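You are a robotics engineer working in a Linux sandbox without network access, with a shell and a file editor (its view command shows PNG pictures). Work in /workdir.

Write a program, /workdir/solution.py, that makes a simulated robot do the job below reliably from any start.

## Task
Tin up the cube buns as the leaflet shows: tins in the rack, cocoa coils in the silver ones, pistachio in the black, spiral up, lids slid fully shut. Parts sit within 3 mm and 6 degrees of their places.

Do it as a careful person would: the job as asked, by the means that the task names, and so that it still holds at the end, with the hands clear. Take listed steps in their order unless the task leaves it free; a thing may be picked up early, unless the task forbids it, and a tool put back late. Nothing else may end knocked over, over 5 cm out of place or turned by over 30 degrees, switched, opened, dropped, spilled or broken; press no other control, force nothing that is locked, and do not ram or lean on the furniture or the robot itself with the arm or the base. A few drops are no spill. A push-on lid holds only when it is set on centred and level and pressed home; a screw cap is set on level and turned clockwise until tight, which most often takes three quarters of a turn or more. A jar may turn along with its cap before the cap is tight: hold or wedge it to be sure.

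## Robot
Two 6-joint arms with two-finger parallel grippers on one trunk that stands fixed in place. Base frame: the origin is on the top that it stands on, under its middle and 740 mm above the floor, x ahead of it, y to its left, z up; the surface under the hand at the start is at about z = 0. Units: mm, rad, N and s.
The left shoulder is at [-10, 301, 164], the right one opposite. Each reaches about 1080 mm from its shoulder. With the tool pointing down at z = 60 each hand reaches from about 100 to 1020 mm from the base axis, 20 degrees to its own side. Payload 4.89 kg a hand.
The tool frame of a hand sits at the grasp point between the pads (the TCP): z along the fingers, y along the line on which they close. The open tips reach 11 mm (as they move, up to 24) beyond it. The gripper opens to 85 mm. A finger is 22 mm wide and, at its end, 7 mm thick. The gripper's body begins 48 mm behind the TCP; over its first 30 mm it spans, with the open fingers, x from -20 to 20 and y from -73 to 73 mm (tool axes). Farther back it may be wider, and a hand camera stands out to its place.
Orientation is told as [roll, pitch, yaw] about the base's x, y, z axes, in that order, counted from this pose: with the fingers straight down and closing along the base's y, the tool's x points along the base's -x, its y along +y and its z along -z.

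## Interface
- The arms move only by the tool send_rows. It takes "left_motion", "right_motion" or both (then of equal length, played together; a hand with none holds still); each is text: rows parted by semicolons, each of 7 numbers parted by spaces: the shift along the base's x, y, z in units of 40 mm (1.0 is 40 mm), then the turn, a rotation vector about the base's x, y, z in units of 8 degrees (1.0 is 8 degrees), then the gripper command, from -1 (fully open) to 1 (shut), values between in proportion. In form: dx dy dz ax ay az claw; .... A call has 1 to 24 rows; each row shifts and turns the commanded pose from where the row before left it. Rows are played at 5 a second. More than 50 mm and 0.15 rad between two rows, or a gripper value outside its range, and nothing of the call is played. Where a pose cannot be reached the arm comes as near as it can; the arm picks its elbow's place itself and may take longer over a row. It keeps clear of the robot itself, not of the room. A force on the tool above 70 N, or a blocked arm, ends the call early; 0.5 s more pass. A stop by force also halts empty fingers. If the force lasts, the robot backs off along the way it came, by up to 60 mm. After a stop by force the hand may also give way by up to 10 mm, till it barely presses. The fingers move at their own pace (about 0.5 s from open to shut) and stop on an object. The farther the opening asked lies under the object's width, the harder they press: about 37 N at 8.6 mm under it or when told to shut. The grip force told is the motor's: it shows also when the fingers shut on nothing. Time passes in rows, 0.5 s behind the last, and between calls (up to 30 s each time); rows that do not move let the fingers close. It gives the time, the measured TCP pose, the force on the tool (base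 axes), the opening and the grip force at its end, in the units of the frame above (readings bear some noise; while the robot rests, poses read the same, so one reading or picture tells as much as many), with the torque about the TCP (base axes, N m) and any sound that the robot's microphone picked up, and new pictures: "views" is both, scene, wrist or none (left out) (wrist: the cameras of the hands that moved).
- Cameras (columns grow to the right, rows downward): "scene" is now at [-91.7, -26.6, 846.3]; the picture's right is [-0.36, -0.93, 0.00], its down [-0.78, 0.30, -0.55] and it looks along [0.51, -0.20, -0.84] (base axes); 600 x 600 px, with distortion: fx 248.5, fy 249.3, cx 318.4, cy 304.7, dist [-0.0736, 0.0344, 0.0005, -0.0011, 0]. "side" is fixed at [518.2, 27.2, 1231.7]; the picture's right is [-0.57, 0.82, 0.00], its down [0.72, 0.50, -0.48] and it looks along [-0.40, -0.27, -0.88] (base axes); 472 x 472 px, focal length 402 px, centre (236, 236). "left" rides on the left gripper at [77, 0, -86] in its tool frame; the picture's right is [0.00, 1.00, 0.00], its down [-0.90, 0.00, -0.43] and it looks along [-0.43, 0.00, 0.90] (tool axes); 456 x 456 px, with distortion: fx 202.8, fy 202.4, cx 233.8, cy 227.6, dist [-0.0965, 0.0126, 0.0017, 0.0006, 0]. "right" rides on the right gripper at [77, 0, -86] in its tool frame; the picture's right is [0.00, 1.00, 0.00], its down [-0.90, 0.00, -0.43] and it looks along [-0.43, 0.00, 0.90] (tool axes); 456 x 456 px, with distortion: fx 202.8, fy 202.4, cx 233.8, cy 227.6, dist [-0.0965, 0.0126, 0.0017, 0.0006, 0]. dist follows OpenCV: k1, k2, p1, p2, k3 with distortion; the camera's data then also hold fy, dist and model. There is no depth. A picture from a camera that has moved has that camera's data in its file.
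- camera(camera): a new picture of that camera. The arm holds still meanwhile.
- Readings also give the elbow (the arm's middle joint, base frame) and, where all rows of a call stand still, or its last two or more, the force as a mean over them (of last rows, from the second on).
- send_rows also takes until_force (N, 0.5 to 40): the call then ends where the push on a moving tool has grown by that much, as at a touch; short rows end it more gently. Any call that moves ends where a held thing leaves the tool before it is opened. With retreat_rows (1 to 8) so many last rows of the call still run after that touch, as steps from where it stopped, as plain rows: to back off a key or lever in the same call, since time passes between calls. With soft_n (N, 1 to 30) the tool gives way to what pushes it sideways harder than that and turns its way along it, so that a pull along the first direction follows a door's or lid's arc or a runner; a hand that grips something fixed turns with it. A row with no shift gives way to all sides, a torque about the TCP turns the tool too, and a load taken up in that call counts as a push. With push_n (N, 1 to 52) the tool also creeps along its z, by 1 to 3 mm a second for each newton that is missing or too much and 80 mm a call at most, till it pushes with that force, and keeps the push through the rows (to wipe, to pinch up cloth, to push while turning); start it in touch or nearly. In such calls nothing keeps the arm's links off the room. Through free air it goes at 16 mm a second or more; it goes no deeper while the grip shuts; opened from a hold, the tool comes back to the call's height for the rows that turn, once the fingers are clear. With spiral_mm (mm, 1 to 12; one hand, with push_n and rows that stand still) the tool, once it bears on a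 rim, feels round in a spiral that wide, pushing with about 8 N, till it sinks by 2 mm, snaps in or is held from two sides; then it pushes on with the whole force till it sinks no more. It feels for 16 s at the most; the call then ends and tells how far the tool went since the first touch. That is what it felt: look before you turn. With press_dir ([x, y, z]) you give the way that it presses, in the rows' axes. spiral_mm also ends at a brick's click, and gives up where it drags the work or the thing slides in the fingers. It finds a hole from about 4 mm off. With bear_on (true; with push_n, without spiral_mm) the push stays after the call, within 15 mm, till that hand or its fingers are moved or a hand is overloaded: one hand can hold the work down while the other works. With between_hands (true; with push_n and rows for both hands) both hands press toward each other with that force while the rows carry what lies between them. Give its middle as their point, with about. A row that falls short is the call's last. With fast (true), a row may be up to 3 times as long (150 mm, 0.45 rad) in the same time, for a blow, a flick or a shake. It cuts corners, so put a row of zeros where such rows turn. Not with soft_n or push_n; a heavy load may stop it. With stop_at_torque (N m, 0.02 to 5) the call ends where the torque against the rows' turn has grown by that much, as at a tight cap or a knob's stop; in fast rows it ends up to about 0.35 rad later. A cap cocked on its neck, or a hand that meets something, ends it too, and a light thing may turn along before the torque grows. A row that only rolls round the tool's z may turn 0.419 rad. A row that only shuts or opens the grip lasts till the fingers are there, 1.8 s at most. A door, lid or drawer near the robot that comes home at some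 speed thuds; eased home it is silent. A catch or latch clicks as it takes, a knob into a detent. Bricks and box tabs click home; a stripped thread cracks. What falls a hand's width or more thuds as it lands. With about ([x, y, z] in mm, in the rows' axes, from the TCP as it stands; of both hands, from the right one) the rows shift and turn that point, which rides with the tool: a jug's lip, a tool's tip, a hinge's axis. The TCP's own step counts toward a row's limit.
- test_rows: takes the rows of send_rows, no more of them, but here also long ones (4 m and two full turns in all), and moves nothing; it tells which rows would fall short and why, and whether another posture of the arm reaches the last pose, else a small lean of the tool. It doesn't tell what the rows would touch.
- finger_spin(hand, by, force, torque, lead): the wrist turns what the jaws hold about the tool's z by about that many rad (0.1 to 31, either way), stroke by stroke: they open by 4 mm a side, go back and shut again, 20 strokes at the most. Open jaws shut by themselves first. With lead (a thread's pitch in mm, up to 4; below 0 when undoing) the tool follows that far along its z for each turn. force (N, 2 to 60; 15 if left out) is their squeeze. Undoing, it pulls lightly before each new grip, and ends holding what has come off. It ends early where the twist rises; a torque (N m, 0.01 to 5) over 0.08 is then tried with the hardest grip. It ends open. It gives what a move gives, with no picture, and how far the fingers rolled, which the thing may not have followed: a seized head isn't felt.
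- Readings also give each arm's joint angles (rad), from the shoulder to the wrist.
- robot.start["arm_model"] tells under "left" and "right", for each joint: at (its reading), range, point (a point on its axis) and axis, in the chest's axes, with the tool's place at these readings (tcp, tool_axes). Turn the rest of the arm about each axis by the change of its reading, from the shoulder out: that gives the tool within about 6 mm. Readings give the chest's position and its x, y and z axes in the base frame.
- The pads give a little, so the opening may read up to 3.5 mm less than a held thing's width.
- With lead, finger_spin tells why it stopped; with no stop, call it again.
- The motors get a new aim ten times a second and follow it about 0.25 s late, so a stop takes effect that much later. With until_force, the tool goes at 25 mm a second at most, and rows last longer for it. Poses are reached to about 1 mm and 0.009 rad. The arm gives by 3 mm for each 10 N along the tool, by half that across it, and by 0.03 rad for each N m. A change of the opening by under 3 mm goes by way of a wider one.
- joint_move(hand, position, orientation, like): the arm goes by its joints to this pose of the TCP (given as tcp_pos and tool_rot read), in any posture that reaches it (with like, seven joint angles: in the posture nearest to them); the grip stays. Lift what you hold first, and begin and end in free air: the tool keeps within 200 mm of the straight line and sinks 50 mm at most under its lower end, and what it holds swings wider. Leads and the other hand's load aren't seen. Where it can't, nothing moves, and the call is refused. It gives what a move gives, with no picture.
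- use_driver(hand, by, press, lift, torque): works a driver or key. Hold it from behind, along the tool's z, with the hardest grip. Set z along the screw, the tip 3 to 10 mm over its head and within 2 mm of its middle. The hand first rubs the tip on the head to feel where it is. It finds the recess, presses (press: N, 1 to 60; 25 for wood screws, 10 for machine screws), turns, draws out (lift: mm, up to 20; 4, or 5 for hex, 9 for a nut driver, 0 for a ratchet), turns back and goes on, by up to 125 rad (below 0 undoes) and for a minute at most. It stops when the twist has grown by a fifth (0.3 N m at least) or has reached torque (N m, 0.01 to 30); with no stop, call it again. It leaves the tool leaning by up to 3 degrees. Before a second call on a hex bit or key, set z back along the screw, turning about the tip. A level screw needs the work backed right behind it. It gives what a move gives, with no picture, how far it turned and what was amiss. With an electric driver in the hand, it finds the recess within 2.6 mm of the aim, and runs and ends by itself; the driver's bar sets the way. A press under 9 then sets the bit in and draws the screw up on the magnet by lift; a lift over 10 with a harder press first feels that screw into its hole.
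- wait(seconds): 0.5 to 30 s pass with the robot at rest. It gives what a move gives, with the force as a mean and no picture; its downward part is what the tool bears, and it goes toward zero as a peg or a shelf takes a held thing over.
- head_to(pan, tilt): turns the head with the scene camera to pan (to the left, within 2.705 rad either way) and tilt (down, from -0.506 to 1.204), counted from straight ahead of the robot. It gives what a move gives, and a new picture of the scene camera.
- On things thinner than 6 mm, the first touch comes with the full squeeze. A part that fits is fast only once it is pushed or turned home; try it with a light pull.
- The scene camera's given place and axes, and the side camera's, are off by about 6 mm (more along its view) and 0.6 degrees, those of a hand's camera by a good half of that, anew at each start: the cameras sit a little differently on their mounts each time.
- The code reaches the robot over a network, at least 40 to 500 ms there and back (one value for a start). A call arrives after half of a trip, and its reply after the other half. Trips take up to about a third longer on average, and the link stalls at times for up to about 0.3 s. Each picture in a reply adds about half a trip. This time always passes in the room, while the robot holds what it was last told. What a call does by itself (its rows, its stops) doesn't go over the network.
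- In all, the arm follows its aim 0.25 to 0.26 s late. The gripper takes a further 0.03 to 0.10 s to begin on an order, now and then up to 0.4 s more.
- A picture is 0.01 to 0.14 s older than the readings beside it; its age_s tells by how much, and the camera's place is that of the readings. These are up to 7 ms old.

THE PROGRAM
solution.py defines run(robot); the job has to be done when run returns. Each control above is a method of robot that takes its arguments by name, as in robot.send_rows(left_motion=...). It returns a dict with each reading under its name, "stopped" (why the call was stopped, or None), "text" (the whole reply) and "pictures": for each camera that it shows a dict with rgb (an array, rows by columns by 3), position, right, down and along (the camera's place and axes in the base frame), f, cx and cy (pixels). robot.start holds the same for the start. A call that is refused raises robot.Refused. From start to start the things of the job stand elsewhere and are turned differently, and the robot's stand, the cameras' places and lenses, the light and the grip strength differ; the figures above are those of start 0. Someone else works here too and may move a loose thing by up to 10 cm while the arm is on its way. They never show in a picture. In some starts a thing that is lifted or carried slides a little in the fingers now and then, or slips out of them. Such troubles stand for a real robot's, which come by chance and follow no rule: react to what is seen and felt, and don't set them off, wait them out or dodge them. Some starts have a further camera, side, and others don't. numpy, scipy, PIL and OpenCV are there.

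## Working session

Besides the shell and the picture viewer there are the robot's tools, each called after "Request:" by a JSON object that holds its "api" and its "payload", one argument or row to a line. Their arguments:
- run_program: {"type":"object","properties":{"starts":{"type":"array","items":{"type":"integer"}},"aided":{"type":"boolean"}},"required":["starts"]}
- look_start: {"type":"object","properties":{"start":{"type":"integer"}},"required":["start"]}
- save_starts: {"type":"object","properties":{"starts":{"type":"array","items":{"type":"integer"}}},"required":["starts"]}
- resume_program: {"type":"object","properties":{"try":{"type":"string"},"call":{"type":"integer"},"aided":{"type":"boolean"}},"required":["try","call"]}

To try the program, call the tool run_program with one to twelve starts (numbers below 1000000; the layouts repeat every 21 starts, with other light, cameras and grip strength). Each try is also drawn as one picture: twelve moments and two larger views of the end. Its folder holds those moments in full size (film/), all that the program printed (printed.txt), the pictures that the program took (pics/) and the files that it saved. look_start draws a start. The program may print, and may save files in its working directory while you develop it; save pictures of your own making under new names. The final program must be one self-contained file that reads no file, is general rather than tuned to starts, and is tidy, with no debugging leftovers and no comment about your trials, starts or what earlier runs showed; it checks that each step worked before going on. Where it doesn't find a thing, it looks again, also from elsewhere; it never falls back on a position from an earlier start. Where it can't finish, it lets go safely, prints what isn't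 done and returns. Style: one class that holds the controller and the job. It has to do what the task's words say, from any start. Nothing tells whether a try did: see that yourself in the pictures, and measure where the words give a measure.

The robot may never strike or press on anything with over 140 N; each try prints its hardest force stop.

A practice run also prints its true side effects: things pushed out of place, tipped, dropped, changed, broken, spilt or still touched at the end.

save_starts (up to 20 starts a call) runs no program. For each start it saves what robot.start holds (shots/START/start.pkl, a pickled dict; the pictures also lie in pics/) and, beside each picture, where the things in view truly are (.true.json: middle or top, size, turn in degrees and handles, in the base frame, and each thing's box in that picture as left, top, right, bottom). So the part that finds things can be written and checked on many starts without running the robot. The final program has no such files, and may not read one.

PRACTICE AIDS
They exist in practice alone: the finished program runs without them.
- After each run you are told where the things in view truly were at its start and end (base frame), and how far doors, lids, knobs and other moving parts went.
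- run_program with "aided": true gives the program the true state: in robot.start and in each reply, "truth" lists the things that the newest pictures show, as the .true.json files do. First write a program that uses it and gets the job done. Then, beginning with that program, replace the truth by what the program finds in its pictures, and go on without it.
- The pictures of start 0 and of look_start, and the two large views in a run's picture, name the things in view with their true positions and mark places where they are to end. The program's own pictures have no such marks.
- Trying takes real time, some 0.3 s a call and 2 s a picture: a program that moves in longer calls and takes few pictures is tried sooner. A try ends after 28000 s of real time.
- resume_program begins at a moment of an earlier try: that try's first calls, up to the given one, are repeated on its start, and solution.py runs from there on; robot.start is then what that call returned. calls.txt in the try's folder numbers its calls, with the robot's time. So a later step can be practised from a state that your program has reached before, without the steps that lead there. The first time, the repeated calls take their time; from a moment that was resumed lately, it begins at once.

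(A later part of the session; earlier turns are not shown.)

Request:
{"api": "run_program", "payload": {
  "starts": [210,211,212,213,214,215,216,217,218,219,220]
}}

```text
start 210: the program ran to its end; ended at 631 s after 475 calls; force stops 0; side effects: none; picture: runs/040_start210/film.png
truly, at the start (base frame, mm): tin rack middle [260.0, -34.0, 15.0], turned -89.0 degrees; cube tin middle [255.0, 247.0, 28.0], turned 37.0 degrees; cocoa dough coil middle [292.0, -258.0, 14.0], turned -11.0 degrees; sliding lid middle [115.0, -301.0, 13.0], turned -171.0 degrees; cube tin middle [139.0, 164.0, 28.0], turned 101.0 degrees; pistachio dough coil middle [440.0, -49.0, 14.0], turned -109.0 degrees; sliding lid middle [198.0, -641.0, 13.0], turned -59.0 degrees; cube tin middle [489.0, 193.0, 28.0], turned -101.0 degrees; cocoa dough coil middle [360.0, 122.0, 14.0], turned -55.0 degrees; sliding lid middle [342.0, -553.0, 13.0], turned -138.0 degrees; cube tin middle [94.0, -135.0, 28.0], turned 167.0 degrees; pistachio dough coil middle [467.0, 75.0, 14.0], turned -133.0 degrees; sliding lid middle [248.0, -395.0, 13.0], turned 153.0 degrees; leaflet middle [626.0, -123.0, 133.0], turned -88.0 degrees; pastry board middle [376.0, -150.0, 4.0], turned -90.0 degrees
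truly, at the end (base frame, mm): tin rack middle [260.0, -34.0, 15.0], turned -89.0 degrees; cube tin middle [267.0, 98.0, 31.0], turned 91.0 degrees; sliding lid middle [274.0, -168.0, 67.0], turned -89.0 degrees; cube tin middle [269.0, 11.0, 31.0], turned 91.0 degrees; pistachio dough coil middle [273.0, -166.0, 21.0], turned -85.0 degrees; sliding lid middle [272.0, -78.0, 67.0], turned -89.0 degrees; cube tin middle [271.0, -78.0, 31.0], turned -89.0 degrees; cocoa dough coil middle [270.0, -79.0, 21.0], turned -22.0 degrees; sliding lid middle [268.0, 97.0, 67.0], turned -89.0 degrees; cube tin middle [273.0, -167.0, 31.0], turned -89.0 degrees; pistachio dough coil middle [269.0, 11.0, 21.0], turned -105.0 degrees; sliding lid middle [270.0, 10.0, 67.0], turned -89.0 degrees; pastry board middle [376.0, -150.0, 4.0], turned -90.0 degrees; leaflet middle [626.0, -123.0, 133.0], turned -88.0 degrees
All four buns are tinned up.

start 211: the program ran to its end; ended at 604 s after 536 calls; force stops 0; side effects: none; picture: runs/040_start211/film.png
truly, at the start (base frame, mm): tin rack middle [252.0, 50.0, 15.0], turned -90.0 degrees; cube tin middle [131.0, 154.0, 28.0], turned 92.0 degrees; cocoa dough coil middle [375.0, -58.0, 22.0], turned 90.0 degrees; sliding lid middle [128.0, -60.0, 13.0], turned 123.0 degrees; cube tin middle [286.0, 429.0, 28.0], turned 168.0 degrees; pistachio dough coil middle [461.0, -14.0, 14.0], turned 81.0 degrees; sliding lid middle [272.0, -328.0, 13.0], turned -64.0 degrees; cube tin middle [394.0, 263.0, 28.0], turned 161.0 degrees; cocoa dough coil middle [431.0, 119.0, 18.0], turned -77.0 degrees; sliding lid middle [141.0, -235.0, 13.0], turned 45.0 degrees; cube tin middle [425.0, 360.0, 28.0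], turned -31.0 degrees; pistachio dough coil middle [394.0, 10.0, 22.0], turned 7.0 degrees; sliding lid middle [473.0, -284.0, 13.0], turned -113.0 degrees; leaflet middle [614.0, 49.0, 133.0], turned -93.0 degrees; pastry board middle [375.0, -23.0, 4.0], turned -90.0 degrees; brownie pack middle [146.0, -685.0, 9.0], turned -4.0 degrees
truly, at the end (base frame, mm): tin rack middle [253.0, 51.0, 15.0], turned -90.0 degrees; cube tin middle [263.0, 7.0, 31.0], turned 90.0 degrees; cocoa dough coil middle [263.0, 7.0, 21.0], turned 114.0 degrees; sliding lid middle [264.0, -81.0, 67.0], turned -90.0 degrees; cube tin middle [263.0, -81.0, 31.0], turned -90.0 degrees; pistachio dough coil middle [264.0, 95.0, 21.0], turned 133.0 degrees; sliding lid middle [264.0, 7.0, 67.0], turned -90.0 degrees; cube tin middle [263.0, 183.0, 31.0], turned -90.0 degrees; cocoa dough coil middle [263.0, 184.0, 21.0], turned -39.0 degrees; sliding lid middle [264.0, 95.0, 67.0], turned -90.0 degrees; cube tin middle [263.0, 95.0, 31.0], turned 90.0 degrees; pistachio dough coil middle [264.0, -81.0, 21.0], turned 1.0 degrees; sliding lid middle [264.0, 184.0, 67.0], turned -90.0 degrees; pastry board middle [375.0, -23.0, 4.0], turned -90.0 degrees; leaflet middle [614.0, 49.0, 133.0], turned -93.0 degrees
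Trouble with a coil: the fingers did not close on the part
All four buns are tinned up.

start 212: the program ran to its end; ended at 706 s after 631 calls; force stops 0; side effects: none; picture: runs/040_start212/film.png
truly, at the start (base frame, mm): tin rack middle [254.0, -161.0, 15.0], turned -91.0 degrees; cube tin middle [267.0, 114.0, 28.0], turned -98.0 degrees; cocoa dough coil middle [90.0, -52.0, 14.0], turned 50.0 degrees; sliding lid middle [87.0, -286.0, 13.0], turned 118.0 degrees; cube tin middle [133.0, 235.0, 28.0], turned 120.0 degrees; pistachio dough coil middle [442.0, -123.0, 19.0], turned -54.0 degrees; sliding lid middle [270.0, -556.0, 13.0], turned -84.0 degrees; cube tin middle [502.0, 159.0, 28.0], turned -161.0 degrees; cocoa dough coil middle [414.0, -32.0, 22.0], turned 46.0 degrees; sliding lid middle [383.0, -497.0, 13.0], turned -147.0 degrees; cube tin middle [383.0, 71.0, 28.0], turned -138.0 degrees; pistachio dough coil middle [50.0, 109.0, 14.0], turned 126.0 degrees; sliding lid middle [185.0, -435.0, 13.0], turned -112.0 degrees; pastry board middle [393.0, -146.0, 4.0], turned -84.0 degrees; leaflet middle [599.0, -174.0, 133.0], turned -95.0 degrees
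truly, at the end (base frame, mm): tin rack middle [256.0, -161.0, 15.0], turned -91.0 degrees; cube tin middle [265.0, -205.0, 31.0], turned -91.0 degrees; cocoa dough coil middle [266.0, -206.0, 21.0], turned 136.0 degrees; sliding lid middle [266.0, -204.0, 67.0], turned -91.0 degrees; cube tin middle [264.0, -293.0, 31.0], turned -91.0 degrees; pistachio dough coil middle [267.0, -118.0, 21.0], turned -16.0 degrees; sliding lid middle [267.0, -118.0, 67.0], turned -91.0 degrees; cube tin middle [268.0, -30.0, 31.0], turned -91.0 degrees; cocoa dough coil middle [267.0, -30.0, 21.0], turned 70.0 degrees; sliding lid middle [269.0, -31.0, 67.0], turned -91.0 degrees; cube tin middle [266.0, -117.0, 31.0], turned -91.0 degrees; sliding lid middle [264.0, -292.0, 67.0], turned -92.0 degrees; pastry board middle [393.0, -145.0, 4.0], turned -84.0 degrees; leaflet middle [599.0, -174.0, 133.0], turned -95.0 degrees
Trouble with a tin: the held thing left the tool
Trouble with a tin: the held thing left the tool
Trouble with a lid: the held thing left the tool
Trouble with a lid: the part has slipped
All four buns are tinned up.

start 213: the program ran to its end; ended at 783 s after 537 calls; force stops 0; side effects: none; picture: runs/040_start213/film.png
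truly, at the start (base frame, mm): tin rack middle [259.0, 68.0, 15.0], turned -89.0 degrees; cube tin middle [114.0, 266.0, 28.0], turned 53.0 degrees; cocoa dough coil middle [131.0, 45.0, 14.0], turned -117.0 degrees; sliding lid middle [109.0, -49.0, 13.0], turned -175.0 degrees; cube tin middle [291.0, 438.0, 28.0], turned -46.0 degrees; pistachio dough coil middle [411.0, 158.0, 22.0], turned -156.0 degrees; sliding lid middle [198.0, -209.0, 13.0], turned -4.0 degrees; cube tin middle [465.0, 373.0, 28.0], turned -35.0 degrees; cocoa dough coil middle [116.0, 124.0, 14.0], turned -158.0 degrees; sliding lid middle [479.0, -260.0, 13.0], turned -77.0 degrees; cube tin middle [349.0, 320.0, 28.0], turned -121.0 degrees; pistachio dough coil middle [398.0, 35.0, 22.0], turned -173.0 degrees; sliding lid middle [340.0, -222.0, 13.0], turned 80.0 degrees; leaflet middle [585.0, 54.0, 133.0], turned -80.0 degrees; pastry board middle [376.0, 50.0, 4.0], turned -90.0 degrees
truly, at the end (base frame, mm): tin rack middle [259.0, 68.0, 15.0], turned -89.0 degrees; cube tin middle [270.0, 24.0, 31.0], turned 91.0 degrees; cocoa dough coil middle [270.0, 23.0, 21.0], turned -39.0 degrees; sliding lid middle [273.0, -65.0, 67.0], turned -89.0 degrees; cube tin middle [268.0, 111.0, 31.0], turned -89.0 degrees; pistachio dough coil middle [271.0, -66.0, 21.0], turned -149.0 degrees; sliding lid middle [267.0, 200.0, 67.0], turned -89.0 degrees; cube tin middle [266.0, 201.0, 31.0], turned 91.0 degrees; cocoa dough coil middle [266.0, 201.0, 21.0], turned 173.0 degrees; sliding lid middle [269.0, 111.0, 67.0], turned -89.0 degrees; cube tin middle [272.0, -64.0, 31.0], turned -89.0 degrees; pistachio dough coil middle [269.0, 111.0, 21.0], turned -142.0 degrees; sliding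 lid middle [271.0, 23.0, 67.0], turned -89.0 degrees; pastry board middle [376.0, 50.0, 4.0], turned -90.0 degrees; leaflet middle [585.0, 54.0, 133.0], turned -80.0 degrees
Trouble with a tin: the fingers did not close on the part
Trouble with a coil: the held thing left the tool
All four buns are tinned up.

start 214: the program ran to its end; ended at 564 s after 461 calls; force stops 0; side effects: none; picture: runs/040_start214/film.png
truly, at the start (base frame, mm): tin rack middle [252.0, -50.0, 15.0], turned -90.0 degrees; cube tin middle [261.0, 196.0, 28.0], turned -82.0 degrees; cocoa dough coil middle [349.0, -166.0, 22.0], turned -68.0 degrees; sliding lid middle [70.0, -152.0, 13.0], turned 158.0 degrees; cube tin middle [170.0, 313.0, 28.0], turned -105.0 degrees; pistachio dough coil middle [426.0, 65.0, 22.0], turned -15.0 degrees; sliding lid middle [235.0, -362.0, 13.0], turned -45.0 degrees; cube tin middle [306.0, 324.0, 28.0], turned 3.0 degrees; cocoa dough coil middle [167.0, 222.0, 14.0], turned -76.0 degrees; sliding lid middle [386.0, -530.0, 13.0], turned 5.0 degrees; cube tin middle [427.0, 231.0, 28.0], turned -78.0 degrees; pistachio dough coil middle [116.0, -22.0, 14.0], turned -113.0 degrees; sliding lid middle [386.0, -270.0, 13.0], turned 161.0 degrees; pastry board middle [389.0, -37.0, 4.0], turned -94.0 degrees; leaflet middle [620.0, -140.0, 133.0], turned -89.0 degrees; brownie pack middle [146.0, -785.0, 9.0], turned -4.0 degrees
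truly, at the end (base frame, mm): tin rack middle [253.0, -50.0, 15.0], turned -90.0 degrees; cube tin middle [263.0, 81.0, 31.0], turned -90.0 degrees; cocoa dough coil middle [263.0, 80.0, 21.0], turned -8.0 degrees; sliding lid middle [264.0, -6.0, 67.0], turned -90.0 degrees; cube tin middle [262.0, -182.0, 31.0], turned -90.0 degrees; pistachio dough coil middle [263.0, -6.0, 21.0], turned 19.0 degrees; sliding lid middle [263.0, -182.0, 67.0], turned -91.0 degrees; cube tin middle [263.0, -95.0, 31.0], turned 90.0 degrees; cocoa dough coil middle [263.0, -96.0, 21.0], turned -77.0 degrees; sliding lid middle [264.0, -95.0, 67.0], turned -90.0 degrees; cube tin middle [263.0, -6.0, 31.0], turned -90.0 degrees; pistachio dough coil middle [262.0, -182.0, 21.0], turned -178.0 degrees; sliding lid middle [264.0, 81.0, 67.0], turned -90.0 degrees; pastry board middle [389.0, -37.0, 4.0], turned -94.0 degrees; leaflet middle [620.0, -140.0, 133.0], turned -89.0 degrees
All four buns are tinned up.

start 215: the program ran to its end; ended at 515 s after 487 calls; force stops 0; side effects: none; picture: runs/040_start215/film.png
truly, at the start (base frame, mm): tin rack middle [252.0, -50.0, 15.0], turned -90.0 degrees; cube tin middle [245.0, 206.0, 28.0], turned -75.0 degrees; cocoa dough coil middle [154.0, -88.0, 14.0], turned 162.0 degrees; sliding lid middle [256.0, -340.0, 13.0], turned -92.0 degrees; cube tin middle [242.0, 315.0, 28.0], turned -95.0 degrees; pistachio dough coil middle [428.0, -197.0, 19.0], turned 145.0 degrees; sliding lid middle [44.0, -284.0, 13.0], turned -158.0 degrees; cube tin middle [73.0, 268.0, 28.0], turned 20.0 degrees; cocoa dough coil middle [78.0, -165.0, 14.0], turned 41.0 degrees; sliding lid middle [423.0, -402.0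, 13.0], turned -4.0 degrees; cube tin middle [347.0, 187.0, 28.0], turned 176.0 degrees; pistachio dough coil middle [395.0, 31.0, 22.0], turned -55.0 degrees; sliding lid middle [360.0, -302.0, 13.0], turned -71.0 degrees; leaflet middle [588.0, 56.0, 133.0], turned -87.0 degrees; pastry board middle [405.0, -39.0, 4.0], turned -84.0 degrees; brownie pack middle [146.0, -785.0, 9.0], turned -4.0 degrees
truly, at the end (base frame, mm): tin rack middle [253.0, -50.0, 15.0], turned -90.0 degrees; cube tin middle [262.0, 83.0, 31.0], turned -90.0 degrees; cocoa dough coil middle [262.0, 83.0, 21.0], turned -170.0 degrees; sliding lid middle [264.0, -8.0, 67.0], turned -90.0 degrees; cube tin middle [264.0, -183.0, 31.0], turned -90.0 degrees; pistachio dough coil middle [263.0, -8.0, 21.0], turned -148.0 degrees; sliding lid middle [265.0, -183.0, 67.0], turned -90.0 degrees; cube tin middle [263.0, -93.0, 31.0], turned 90.0 degrees; cocoa dough coil middle [263.0, -94.0, 21.0], turned 46.0 degrees; sliding lid middle [264.0, -93.0, 67.0], turned -90.0 degrees; cube tin middle [263.0, -7.0, 31.0], turned -90.0 degrees; pistachio dough coil middle [263.0, -182.0, 21.0], turned -17.0 degrees; sliding lid middle [263.0, 84.0, 67.0], turned -90.0 degrees; pastry board middle [405.0, -38.0, 4.0], turned -84.0 degrees
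All four buns are tinned up.

start 216: the program ran to its end; ended at 724 s after 581 calls; force stops 0; side effects: none; picture: runs/040_start216/film.png
truly, at the start (base frame, mm): tin rack middle [248.0, -154.0, 15.0], turned -89.0 degrees; cube tin middle [225.0, 108.0, 28.0], turned 65.0 degrees; cocoa dough coil middle [194.0, -496.0, 14.0], turned -74.0 degrees; sliding lid middle [300.0, -414.0, 13.0], turned 121.0 degrees; cube tin middle [92.0, 240.0, 28.0], turned 167.0 degrees; pistachio dough coil middle [73.0, -268.0, 14.0], turned -123.0 degrees; sliding lid middle [223.0, -621.0, 13.0], turned -35.0 degrees; cube tin middle [422.0, 68.0, 28.0], turned 8.0 degrees; cocoa dough coil middle [440.0, -235.0, 22.0], turned 165.0 degrees; sliding lid middle [343.0, -576.0, 13.0], turned -149.0 degrees; cube tin middle [417.0, 205.0, 28.0], turned -53.0 degrees; pistachio dough coil middle [464.0, -309.0, 22.0], turned 30.0 degrees; sliding lid middle [408.0, -458.0, 13.0], turned -125.0 degrees; brownie pack middle [146.0, -885.0, 9.0], turned -4.0 degrees; pastry board middle [415.0, -196.0, 4.0], turned -73.0 degrees; leaflet middle [630.0, -192.0, 133.0], turned -89.0 degrees
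truly, at the end (base frame, mm): tin rack middle [248.0, -154.0, 15.0], turned -89.0 degrees; cube tin middle [257.0, -21.0, 31.0], turned 91.0 degrees; cocoa dough coil middle [257.0, -199.0, 21.0], turned 17.0 degrees; sliding lid middle [259.0, -199.0, 67.0], turned -89.0 degrees; cube tin middle [259.0, -285.0, 31.0], turned -89.0 degrees; pistachio dough coil middle [259.0, -285.0, 21.0], turned -153.0 degrees; sliding lid middle [260.0, -285.0, 67.0], turned -89.0 degrees; cube tin middle [258.0, -198.0, 31.0], turned 91.0 degrees; cocoa dough coil middle [255.0, -22.0, 21.0], turned -132.0 degrees; sliding lid middle [258.0, -20.0, 67.0], turned -89.0 degrees; cube tin middle [257.0, -109.0, 31.0], turned -89.0 degrees; pistachio dough coil middle [257.0, -108.0, 21.0], turned 150.0 degrees; sliding lid middle [258.0, -108.0, 67.0], turned -89.0 degrees; pastry board middle [415.0, -196.0, 4.0], turned -73.0 degrees; leaflet middle [630.0, -192.0, 133.0], turned -89.0 degrees
Trouble with a tin: the held thing left the tool
Trouble with a coil: the held thing left the tool
Trouble with a lid: the held thing left the tool
All four buns are tinned up.

start 217: the program ran to its end; ended at 643 s after 507 calls; force stops 0; side effects: none; picture: runs/040_start217/film.png
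truly, at the start (base frame, mm): tin rack middle [252.0, 50.0, 15.0], turned -90.0 degrees; cube tin middle [92.0, 287.0, 28.0], turned 50.0 degrees; cocoa dough coil middle [438.0, -148.0, 14.0], turned -147.0 degrees; sliding lid middle [129.0, -200.0, 13.0], turned 140.0 degrees; cube tin middle [361.0, 410.0, 28.0], turned -42.0 degrees; pistachio dough coil middle [444.0, 106.0, 14.0], turned -28.0 degrees; sliding lid middle [172.0, -335.0, 13.0], turned -160.0 degrees; cube tin middle [190.0, 396.0, 28.0], turned -30.0 degrees; cocoa dough coil middle [344.0, -51.0, 22.0], turned 37.0 degrees; sliding lid middle [468.0, -392.0, 13.0], turned -122.0 degrees; cube tin middle [448.0, 282.0, 28.0], turned 176.0 degrees; pistachio dough coil middle [143.0, -83.0, 14.0], turned -130.0 degrees; sliding lid middle [289.0, -232.0, 13.0], turned 131.0 degrees; leaflet middle [610.0, 63.0, 133.0], turned -86.0 degrees; pastry board middle [376.0, 50.0, 4.0], turned -90.0 degrees
truly, at the end (base frame, mm): tin rack middle [252.0, 50.0, 15.0], turned -90.0 degrees; cube tin middle [262.0, 6.0, 31.0], turned 90.0 degrees; cocoa dough coil middle [262.0, 183.0, 21.0], turned -116.0 degrees; sliding lid middle [263.0, 6.0, 67.0], turned -90.0 degrees; cube tin middle [262.0, 95.0, 31.0], turned -90.0 degrees; pistachio dough coil middle [261.0, 95.0, 21.0], turned 4.0 degrees; sliding lid middle [263.0, -82.0, 67.0], turned -90.0 degrees; cube tin middle [262.0, 183.0, 31.0], turned -90.0 degrees; cocoa dough coil middle [262.0, 5.0, 21.0], turned 91.0 degrees; sliding lid middle [263.0, 95.0, 67.0], turned -90.0 degrees; cube tin middle [262.0, -82.0, 31.0], turned -90.0 degrees; pistachio dough coil middle [261.0, -82.0, 21.0], turned -159.0 degrees; sliding lid middle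 [263.0, 184.0, 67.0], turned -90.0 degrees; pastry board middle [376.0, 50.0, 4.0], turned -90.0 degrees; leaflet middle [610.0, 63.0, 133.0], turned -86.0 degrees
Trouble with a tin: the fingers did not close on the part
All four buns are tinned up.

start 218: the program ran to its end; ended at 667 s after 588 calls; force stops 0; side effects: none; picture: runs/040_start218/film.png
truly, at the start (base frame, mm): tin rack middle [231.0, -373.0, 15.0], turned -85.0 degrees; cube tin middle [91.0, -229.0, 28.0], turned 9.0 degrees; cocoa dough coil middle [344.0, -104.0, 14.0], turned -132.0 degrees; sliding lid middle [145.0, -643.0, 13.0], turned 128.0 degrees; cube tin middle [120.0, 47.0, 28.0], turned -46.0 degrees; pistachio dough coil middle [420.0, -554.0, 14.0], turned 107.0 degrees; sliding lid middle [468.0, -660.0, 13.0], turned -103.0 degrees; cube tin middle [463.0, 10.0, 28.0], turned -119.0 degrees; cocoa dough coil middle [357.0, -284.0, 22.0], turned -47.0 degrees; sliding lid middle [350.0, -718.0, 13.0], turned 150.0 degrees; cube tin middle [200.0, -90.0, 28.0], turned 59.0 degrees; pistachio dough coil middle [426.0, -433.0, 19.0], turned 72.0 degrees; sliding lid middle [332.0, -610.0, 13.0], turned -176.0 degrees; leaflet middle [580.0, -280.0, 133.0], turned -89.0 degrees; drying board middle [406.0, 165.0, 10.0], turned -90.0 degrees; docker frame middle [406.0, 172.0, 24.0], turned -180.0 degrees
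truly, at the end (base frame, mm): tin rack middle [231.0, -373.0, 15.0], turned -85.0 degrees; cube tin middle [244.0, -417.0, 31.0], turned -86.0 degrees; cocoa dough coil middle [230.0, -242.0, 21.0], turned -93.0 degrees; sliding lid middle [238.0, -328.0, 67.0], turned -85.0 degrees; cube tin middle [237.0, -328.0, 31.0], turned 95.0 degrees; pistachio dough coil middle [237.0, -329.0, 21.0], turned -154.0 degrees; sliding lid middle [245.0, -416.0, 67.0], turned -85.0 degrees; cube tin middle [230.0, -241.0, 31.0], turned -85.0 degrees; cocoa dough coil middle [243.0, -417.0, 21.0], turned -43.0 degrees; sliding lid middle [231.0, -241.0, 67.0], turned -85.0 degrees; cube tin middle [251.0, -503.0, 31.0], turned -86.0 degrees; pistachio dough coil middle [252.0, -503.0, 21.0], turned -43.0 degrees; sliding lid middle [252.0, -502.0, 67.0], turned -86.0 degrees; pastry board middle [384.0, -333.0, 4.0], turned -94.0 degrees; leaflet middle [580.0, -280.0, 133.0], turned -89.0 degrees
All four buns are tinned up.

start 219: the program ran to its end; ended at 570 s after 509 calls; force stops 0; side effects: none; picture: runs/040_start219/film.png
truly, at the start (base frame, mm): tin rack middle [270.0, 14.0, 15.0], turned -90.0 degrees; cube tin middle [251.0, 328.0, 28.0], turned -25.0 degrees; cocoa dough coil middle [392.0, 128.0, 22.0], turned 134.0 degrees; sliding lid middle [200.0, -249.0, 13.0], turned 176.0 degrees; cube tin middle [140.0, 238.0, 28.0], turned 173.0 degrees; pistachio dough coil middle [104.0, 71.0, 14.0], turned -20.0 degrees; sliding lid middle [246.0, -350.0, 13.0], turned -118.0 degrees; cube tin middle [357.0, 404.0, 28.0], turned 12.0 degrees; cocoa dough coil middle [534.0, 403.0, 14.0], turned -101.0 degrees; sliding lid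 middle [408.0, -340.0, 13.0], turned 143.0 degrees; cube tin middle [423.0, 306.0, 28.0], turned 66.0 degrees; pistachio dough coil middle [90.0, -35.0, 14.0], turned 42.0 degrees; sliding lid middle [414.0, -148.0, 13.0], turned -43.0 degrees; pastry board middle [396.0, 77.0, 4.0], turned -90.0 degrees; leaflet middle [608.0, 139.0, 133.0], turned -87.0 degrees; brownie pack middle [146.0, -685.0, 9.0], turned -4.0 degrees
truly, at the end (base frame, mm): tin rack middle [271.0, 14.0, 15.0], turned -90.0 degrees; cube tin middle [281.0, -30.0, 31.0], turned -90.0 degrees; cocoa dough coil middle [280.0, -31.0, 21.0], turned 159.0 degrees; sliding lid middle [282.0, -30.0, 67.0], turned -90.0 degrees; cube tin middle [281.0, -118.0, 31.0], turned -90.0 degrees; pistachio dough coil middle [280.0, 58.0, 21.0], turned 41.0 degrees; sliding lid middle [281.0, 58.0, 67.0], turned -89.0 degrees; cube tin middle [280.0, 146.0, 31.0], turned 90.0 degrees; sliding lid middle [281.0, 146.0, 67.0], turned -90.0 degrees; cube tin middle [280.0, 58.0, 31.0], turned 90.0 degrees; pistachio dough coil middle [281.0, -117.0, 21.0], turned -17.0 degrees; sliding lid middle [282.0, -118.0, 67.0], turned -90.0 degrees; pastry board middle [396.0, 77.0, 4.0], turned -90.0 degrees; leaflet middle [608.0, 139.0, 133.0], turned -87.0 degrees
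Trouble with a coil: the fingers did not close on the part
All four buns are tinned up.

start 220: the program ran to its end; ended at 569 s after 493 calls; force stops 0; side effects: none; picture: runs/040_start220/film.png
truly, at the start (base frame, mm): tin rack middle [129.0, 8.0, 15.0], turned -88.0 degrees; cube tin middle [386.0, 369.0, 28.0], turned 93.0 degrees; cocoa dough coil middle [409.0, 183.0, 22.0], turned 142.0 degrees; sliding lid middle [263.0, -107.0, 13.0], turned 113.0 degrees; cube tin middle [217.0, 249.0, 28.0], turned 166.0 degrees; pistachio dough coil middle [415.0, -114.0, 14.0], turned 137.0 degrees; sliding lid middle [174.0, -332.0, 13.0], turned 109.0 degrees; cube tin middle [406.0, 468.0, 28.0], turned -164.0 degrees; cocoa dough coil middle [455.0, 84.0, 22.0], turned 129.0 degrees; sliding lid middle [317.0, -220.0, 13.0], turned 165.0 degrees; cube tin middle [216.0, 338.0, 28.0], turned -98.0 degrees; pistachio dough coil middle [237.0, 166.0, 14.0], turned -6.0 degrees; sliding lid middle [260.0, 53.0, 13.0], turned 37.0 degrees; leaflet middle [609.0, 62.0, 133.0], turned -90.0 degrees; pastry board middle [416.0, 151.0, 4.0], turned -84.0 degrees
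truly, at the end (base frame, mm): tin rack middle [130.0, 8.0, 15.0], turned -88.0 degrees; cube tin middle [134.0, 140.0, 31.0], turned 92.0 degrees; cocoa dough coil middle [134.0, 139.0, 21.0], turned 140.0 degrees; sliding lid middle [135.0, 140.0, 67.0], turned -88.0 degrees; cube tin middle [145.0, -123.0, 31.0], turned -88.0 degrees; pistachio dough coil middle [145.0, -123.0, 21.0], turned 163.0 degrees; sliding lid middle [142.0, -35.0, 67.0], turned -88.0 degrees; cocoa dough coil middle [142.0, -35.0, 21.0], turned -135.0 degrees; sliding lid middle [146.0, -122.0, 67.0], turned -88.0 degrees; cube tin middle [138.0, 53.0, 31.0], turned -88.0 degrees; pistachio dough coil middle [137.0, 52.0, 21.0], turned 28.0 degrees; sliding lid middle [139.0, 53.0, 67.0], turned -88.0 degrees; pastry board middle [416.0, 151.0, 4.0], turned -84.0 degrees; leaflet middle [609.0, 62.0, 133.0], turned -90.0 degrees
All four buns are tinned up.
```

```bash
cd /workdir; cat fin.py; python fin.py 040_start210 267 98 && cp v.png f1.png; python fin.py 040_start212 264 -293 && cp v.png f2.png; python fin.py 040_start219 280 146 && cp v.png f3.png; python fin.py 040_start220 141 -35 && cp v.png f4.png; python - <<'E'
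import cv2,numpy as np
I=[cv2.imread(f'/workdir/f{i}.png') for i in (1,2,3,4)]; print([i.shape for i in I]); W=max(i.shape[1] for i in I)
M=np.vstack([np.pad(i,((0,10),(0,W-i.shape[1]),(0,0)),constant_values=255) for i in I]); s=min(1,1500/max(M.shape)); cv2.imwrite('/workdir/check040.png',cv2.resize(M,None,fx=s,fy=s,interpolation=cv2.INTER_AREA))
E
```

```text
"""Montage of the last picture of each slot before its lid goes on (top view, rectified) for unaided runs: fin.py RUN x y [RUN x y ...]"""
import sys,glob,json,cv2,numpy as np
rows=[]
a=sys.argv[1:]
for run,x,y in zip(a[::3],a[1::3],a[2::3]):
    x,y=float(x),float(y); ims=[]
    for f in sorted(glob.glob(f'runs/{run}/pics/*.json')):
        if 'scene' in f or 'side' in f: continue
        j=json.load(open(f)); p=np.array(j['position'])
        if np.hypot(p[0]-x,p[1]-y)<200 and p[2]<300: ims.append(f[:-4]+'png')
    ims=ims[-18:-6]
    t=[cv2.putText(cv2.imread(f)[40:340,78:378].copy(),run[-3:]+' '+f.split('/')[-1][:5],(3,14),0,.5,(255,0,255)) for f in ims]
    rows+=[np.hstack(t[:6]),np.hstack(t[6:])]
cv2.imwrite('v.png',np.vstack(rows))
[(600, 1800, 3), (600, 1800, 3), (600, 1800, 3), (600, 1800, 3)]
```

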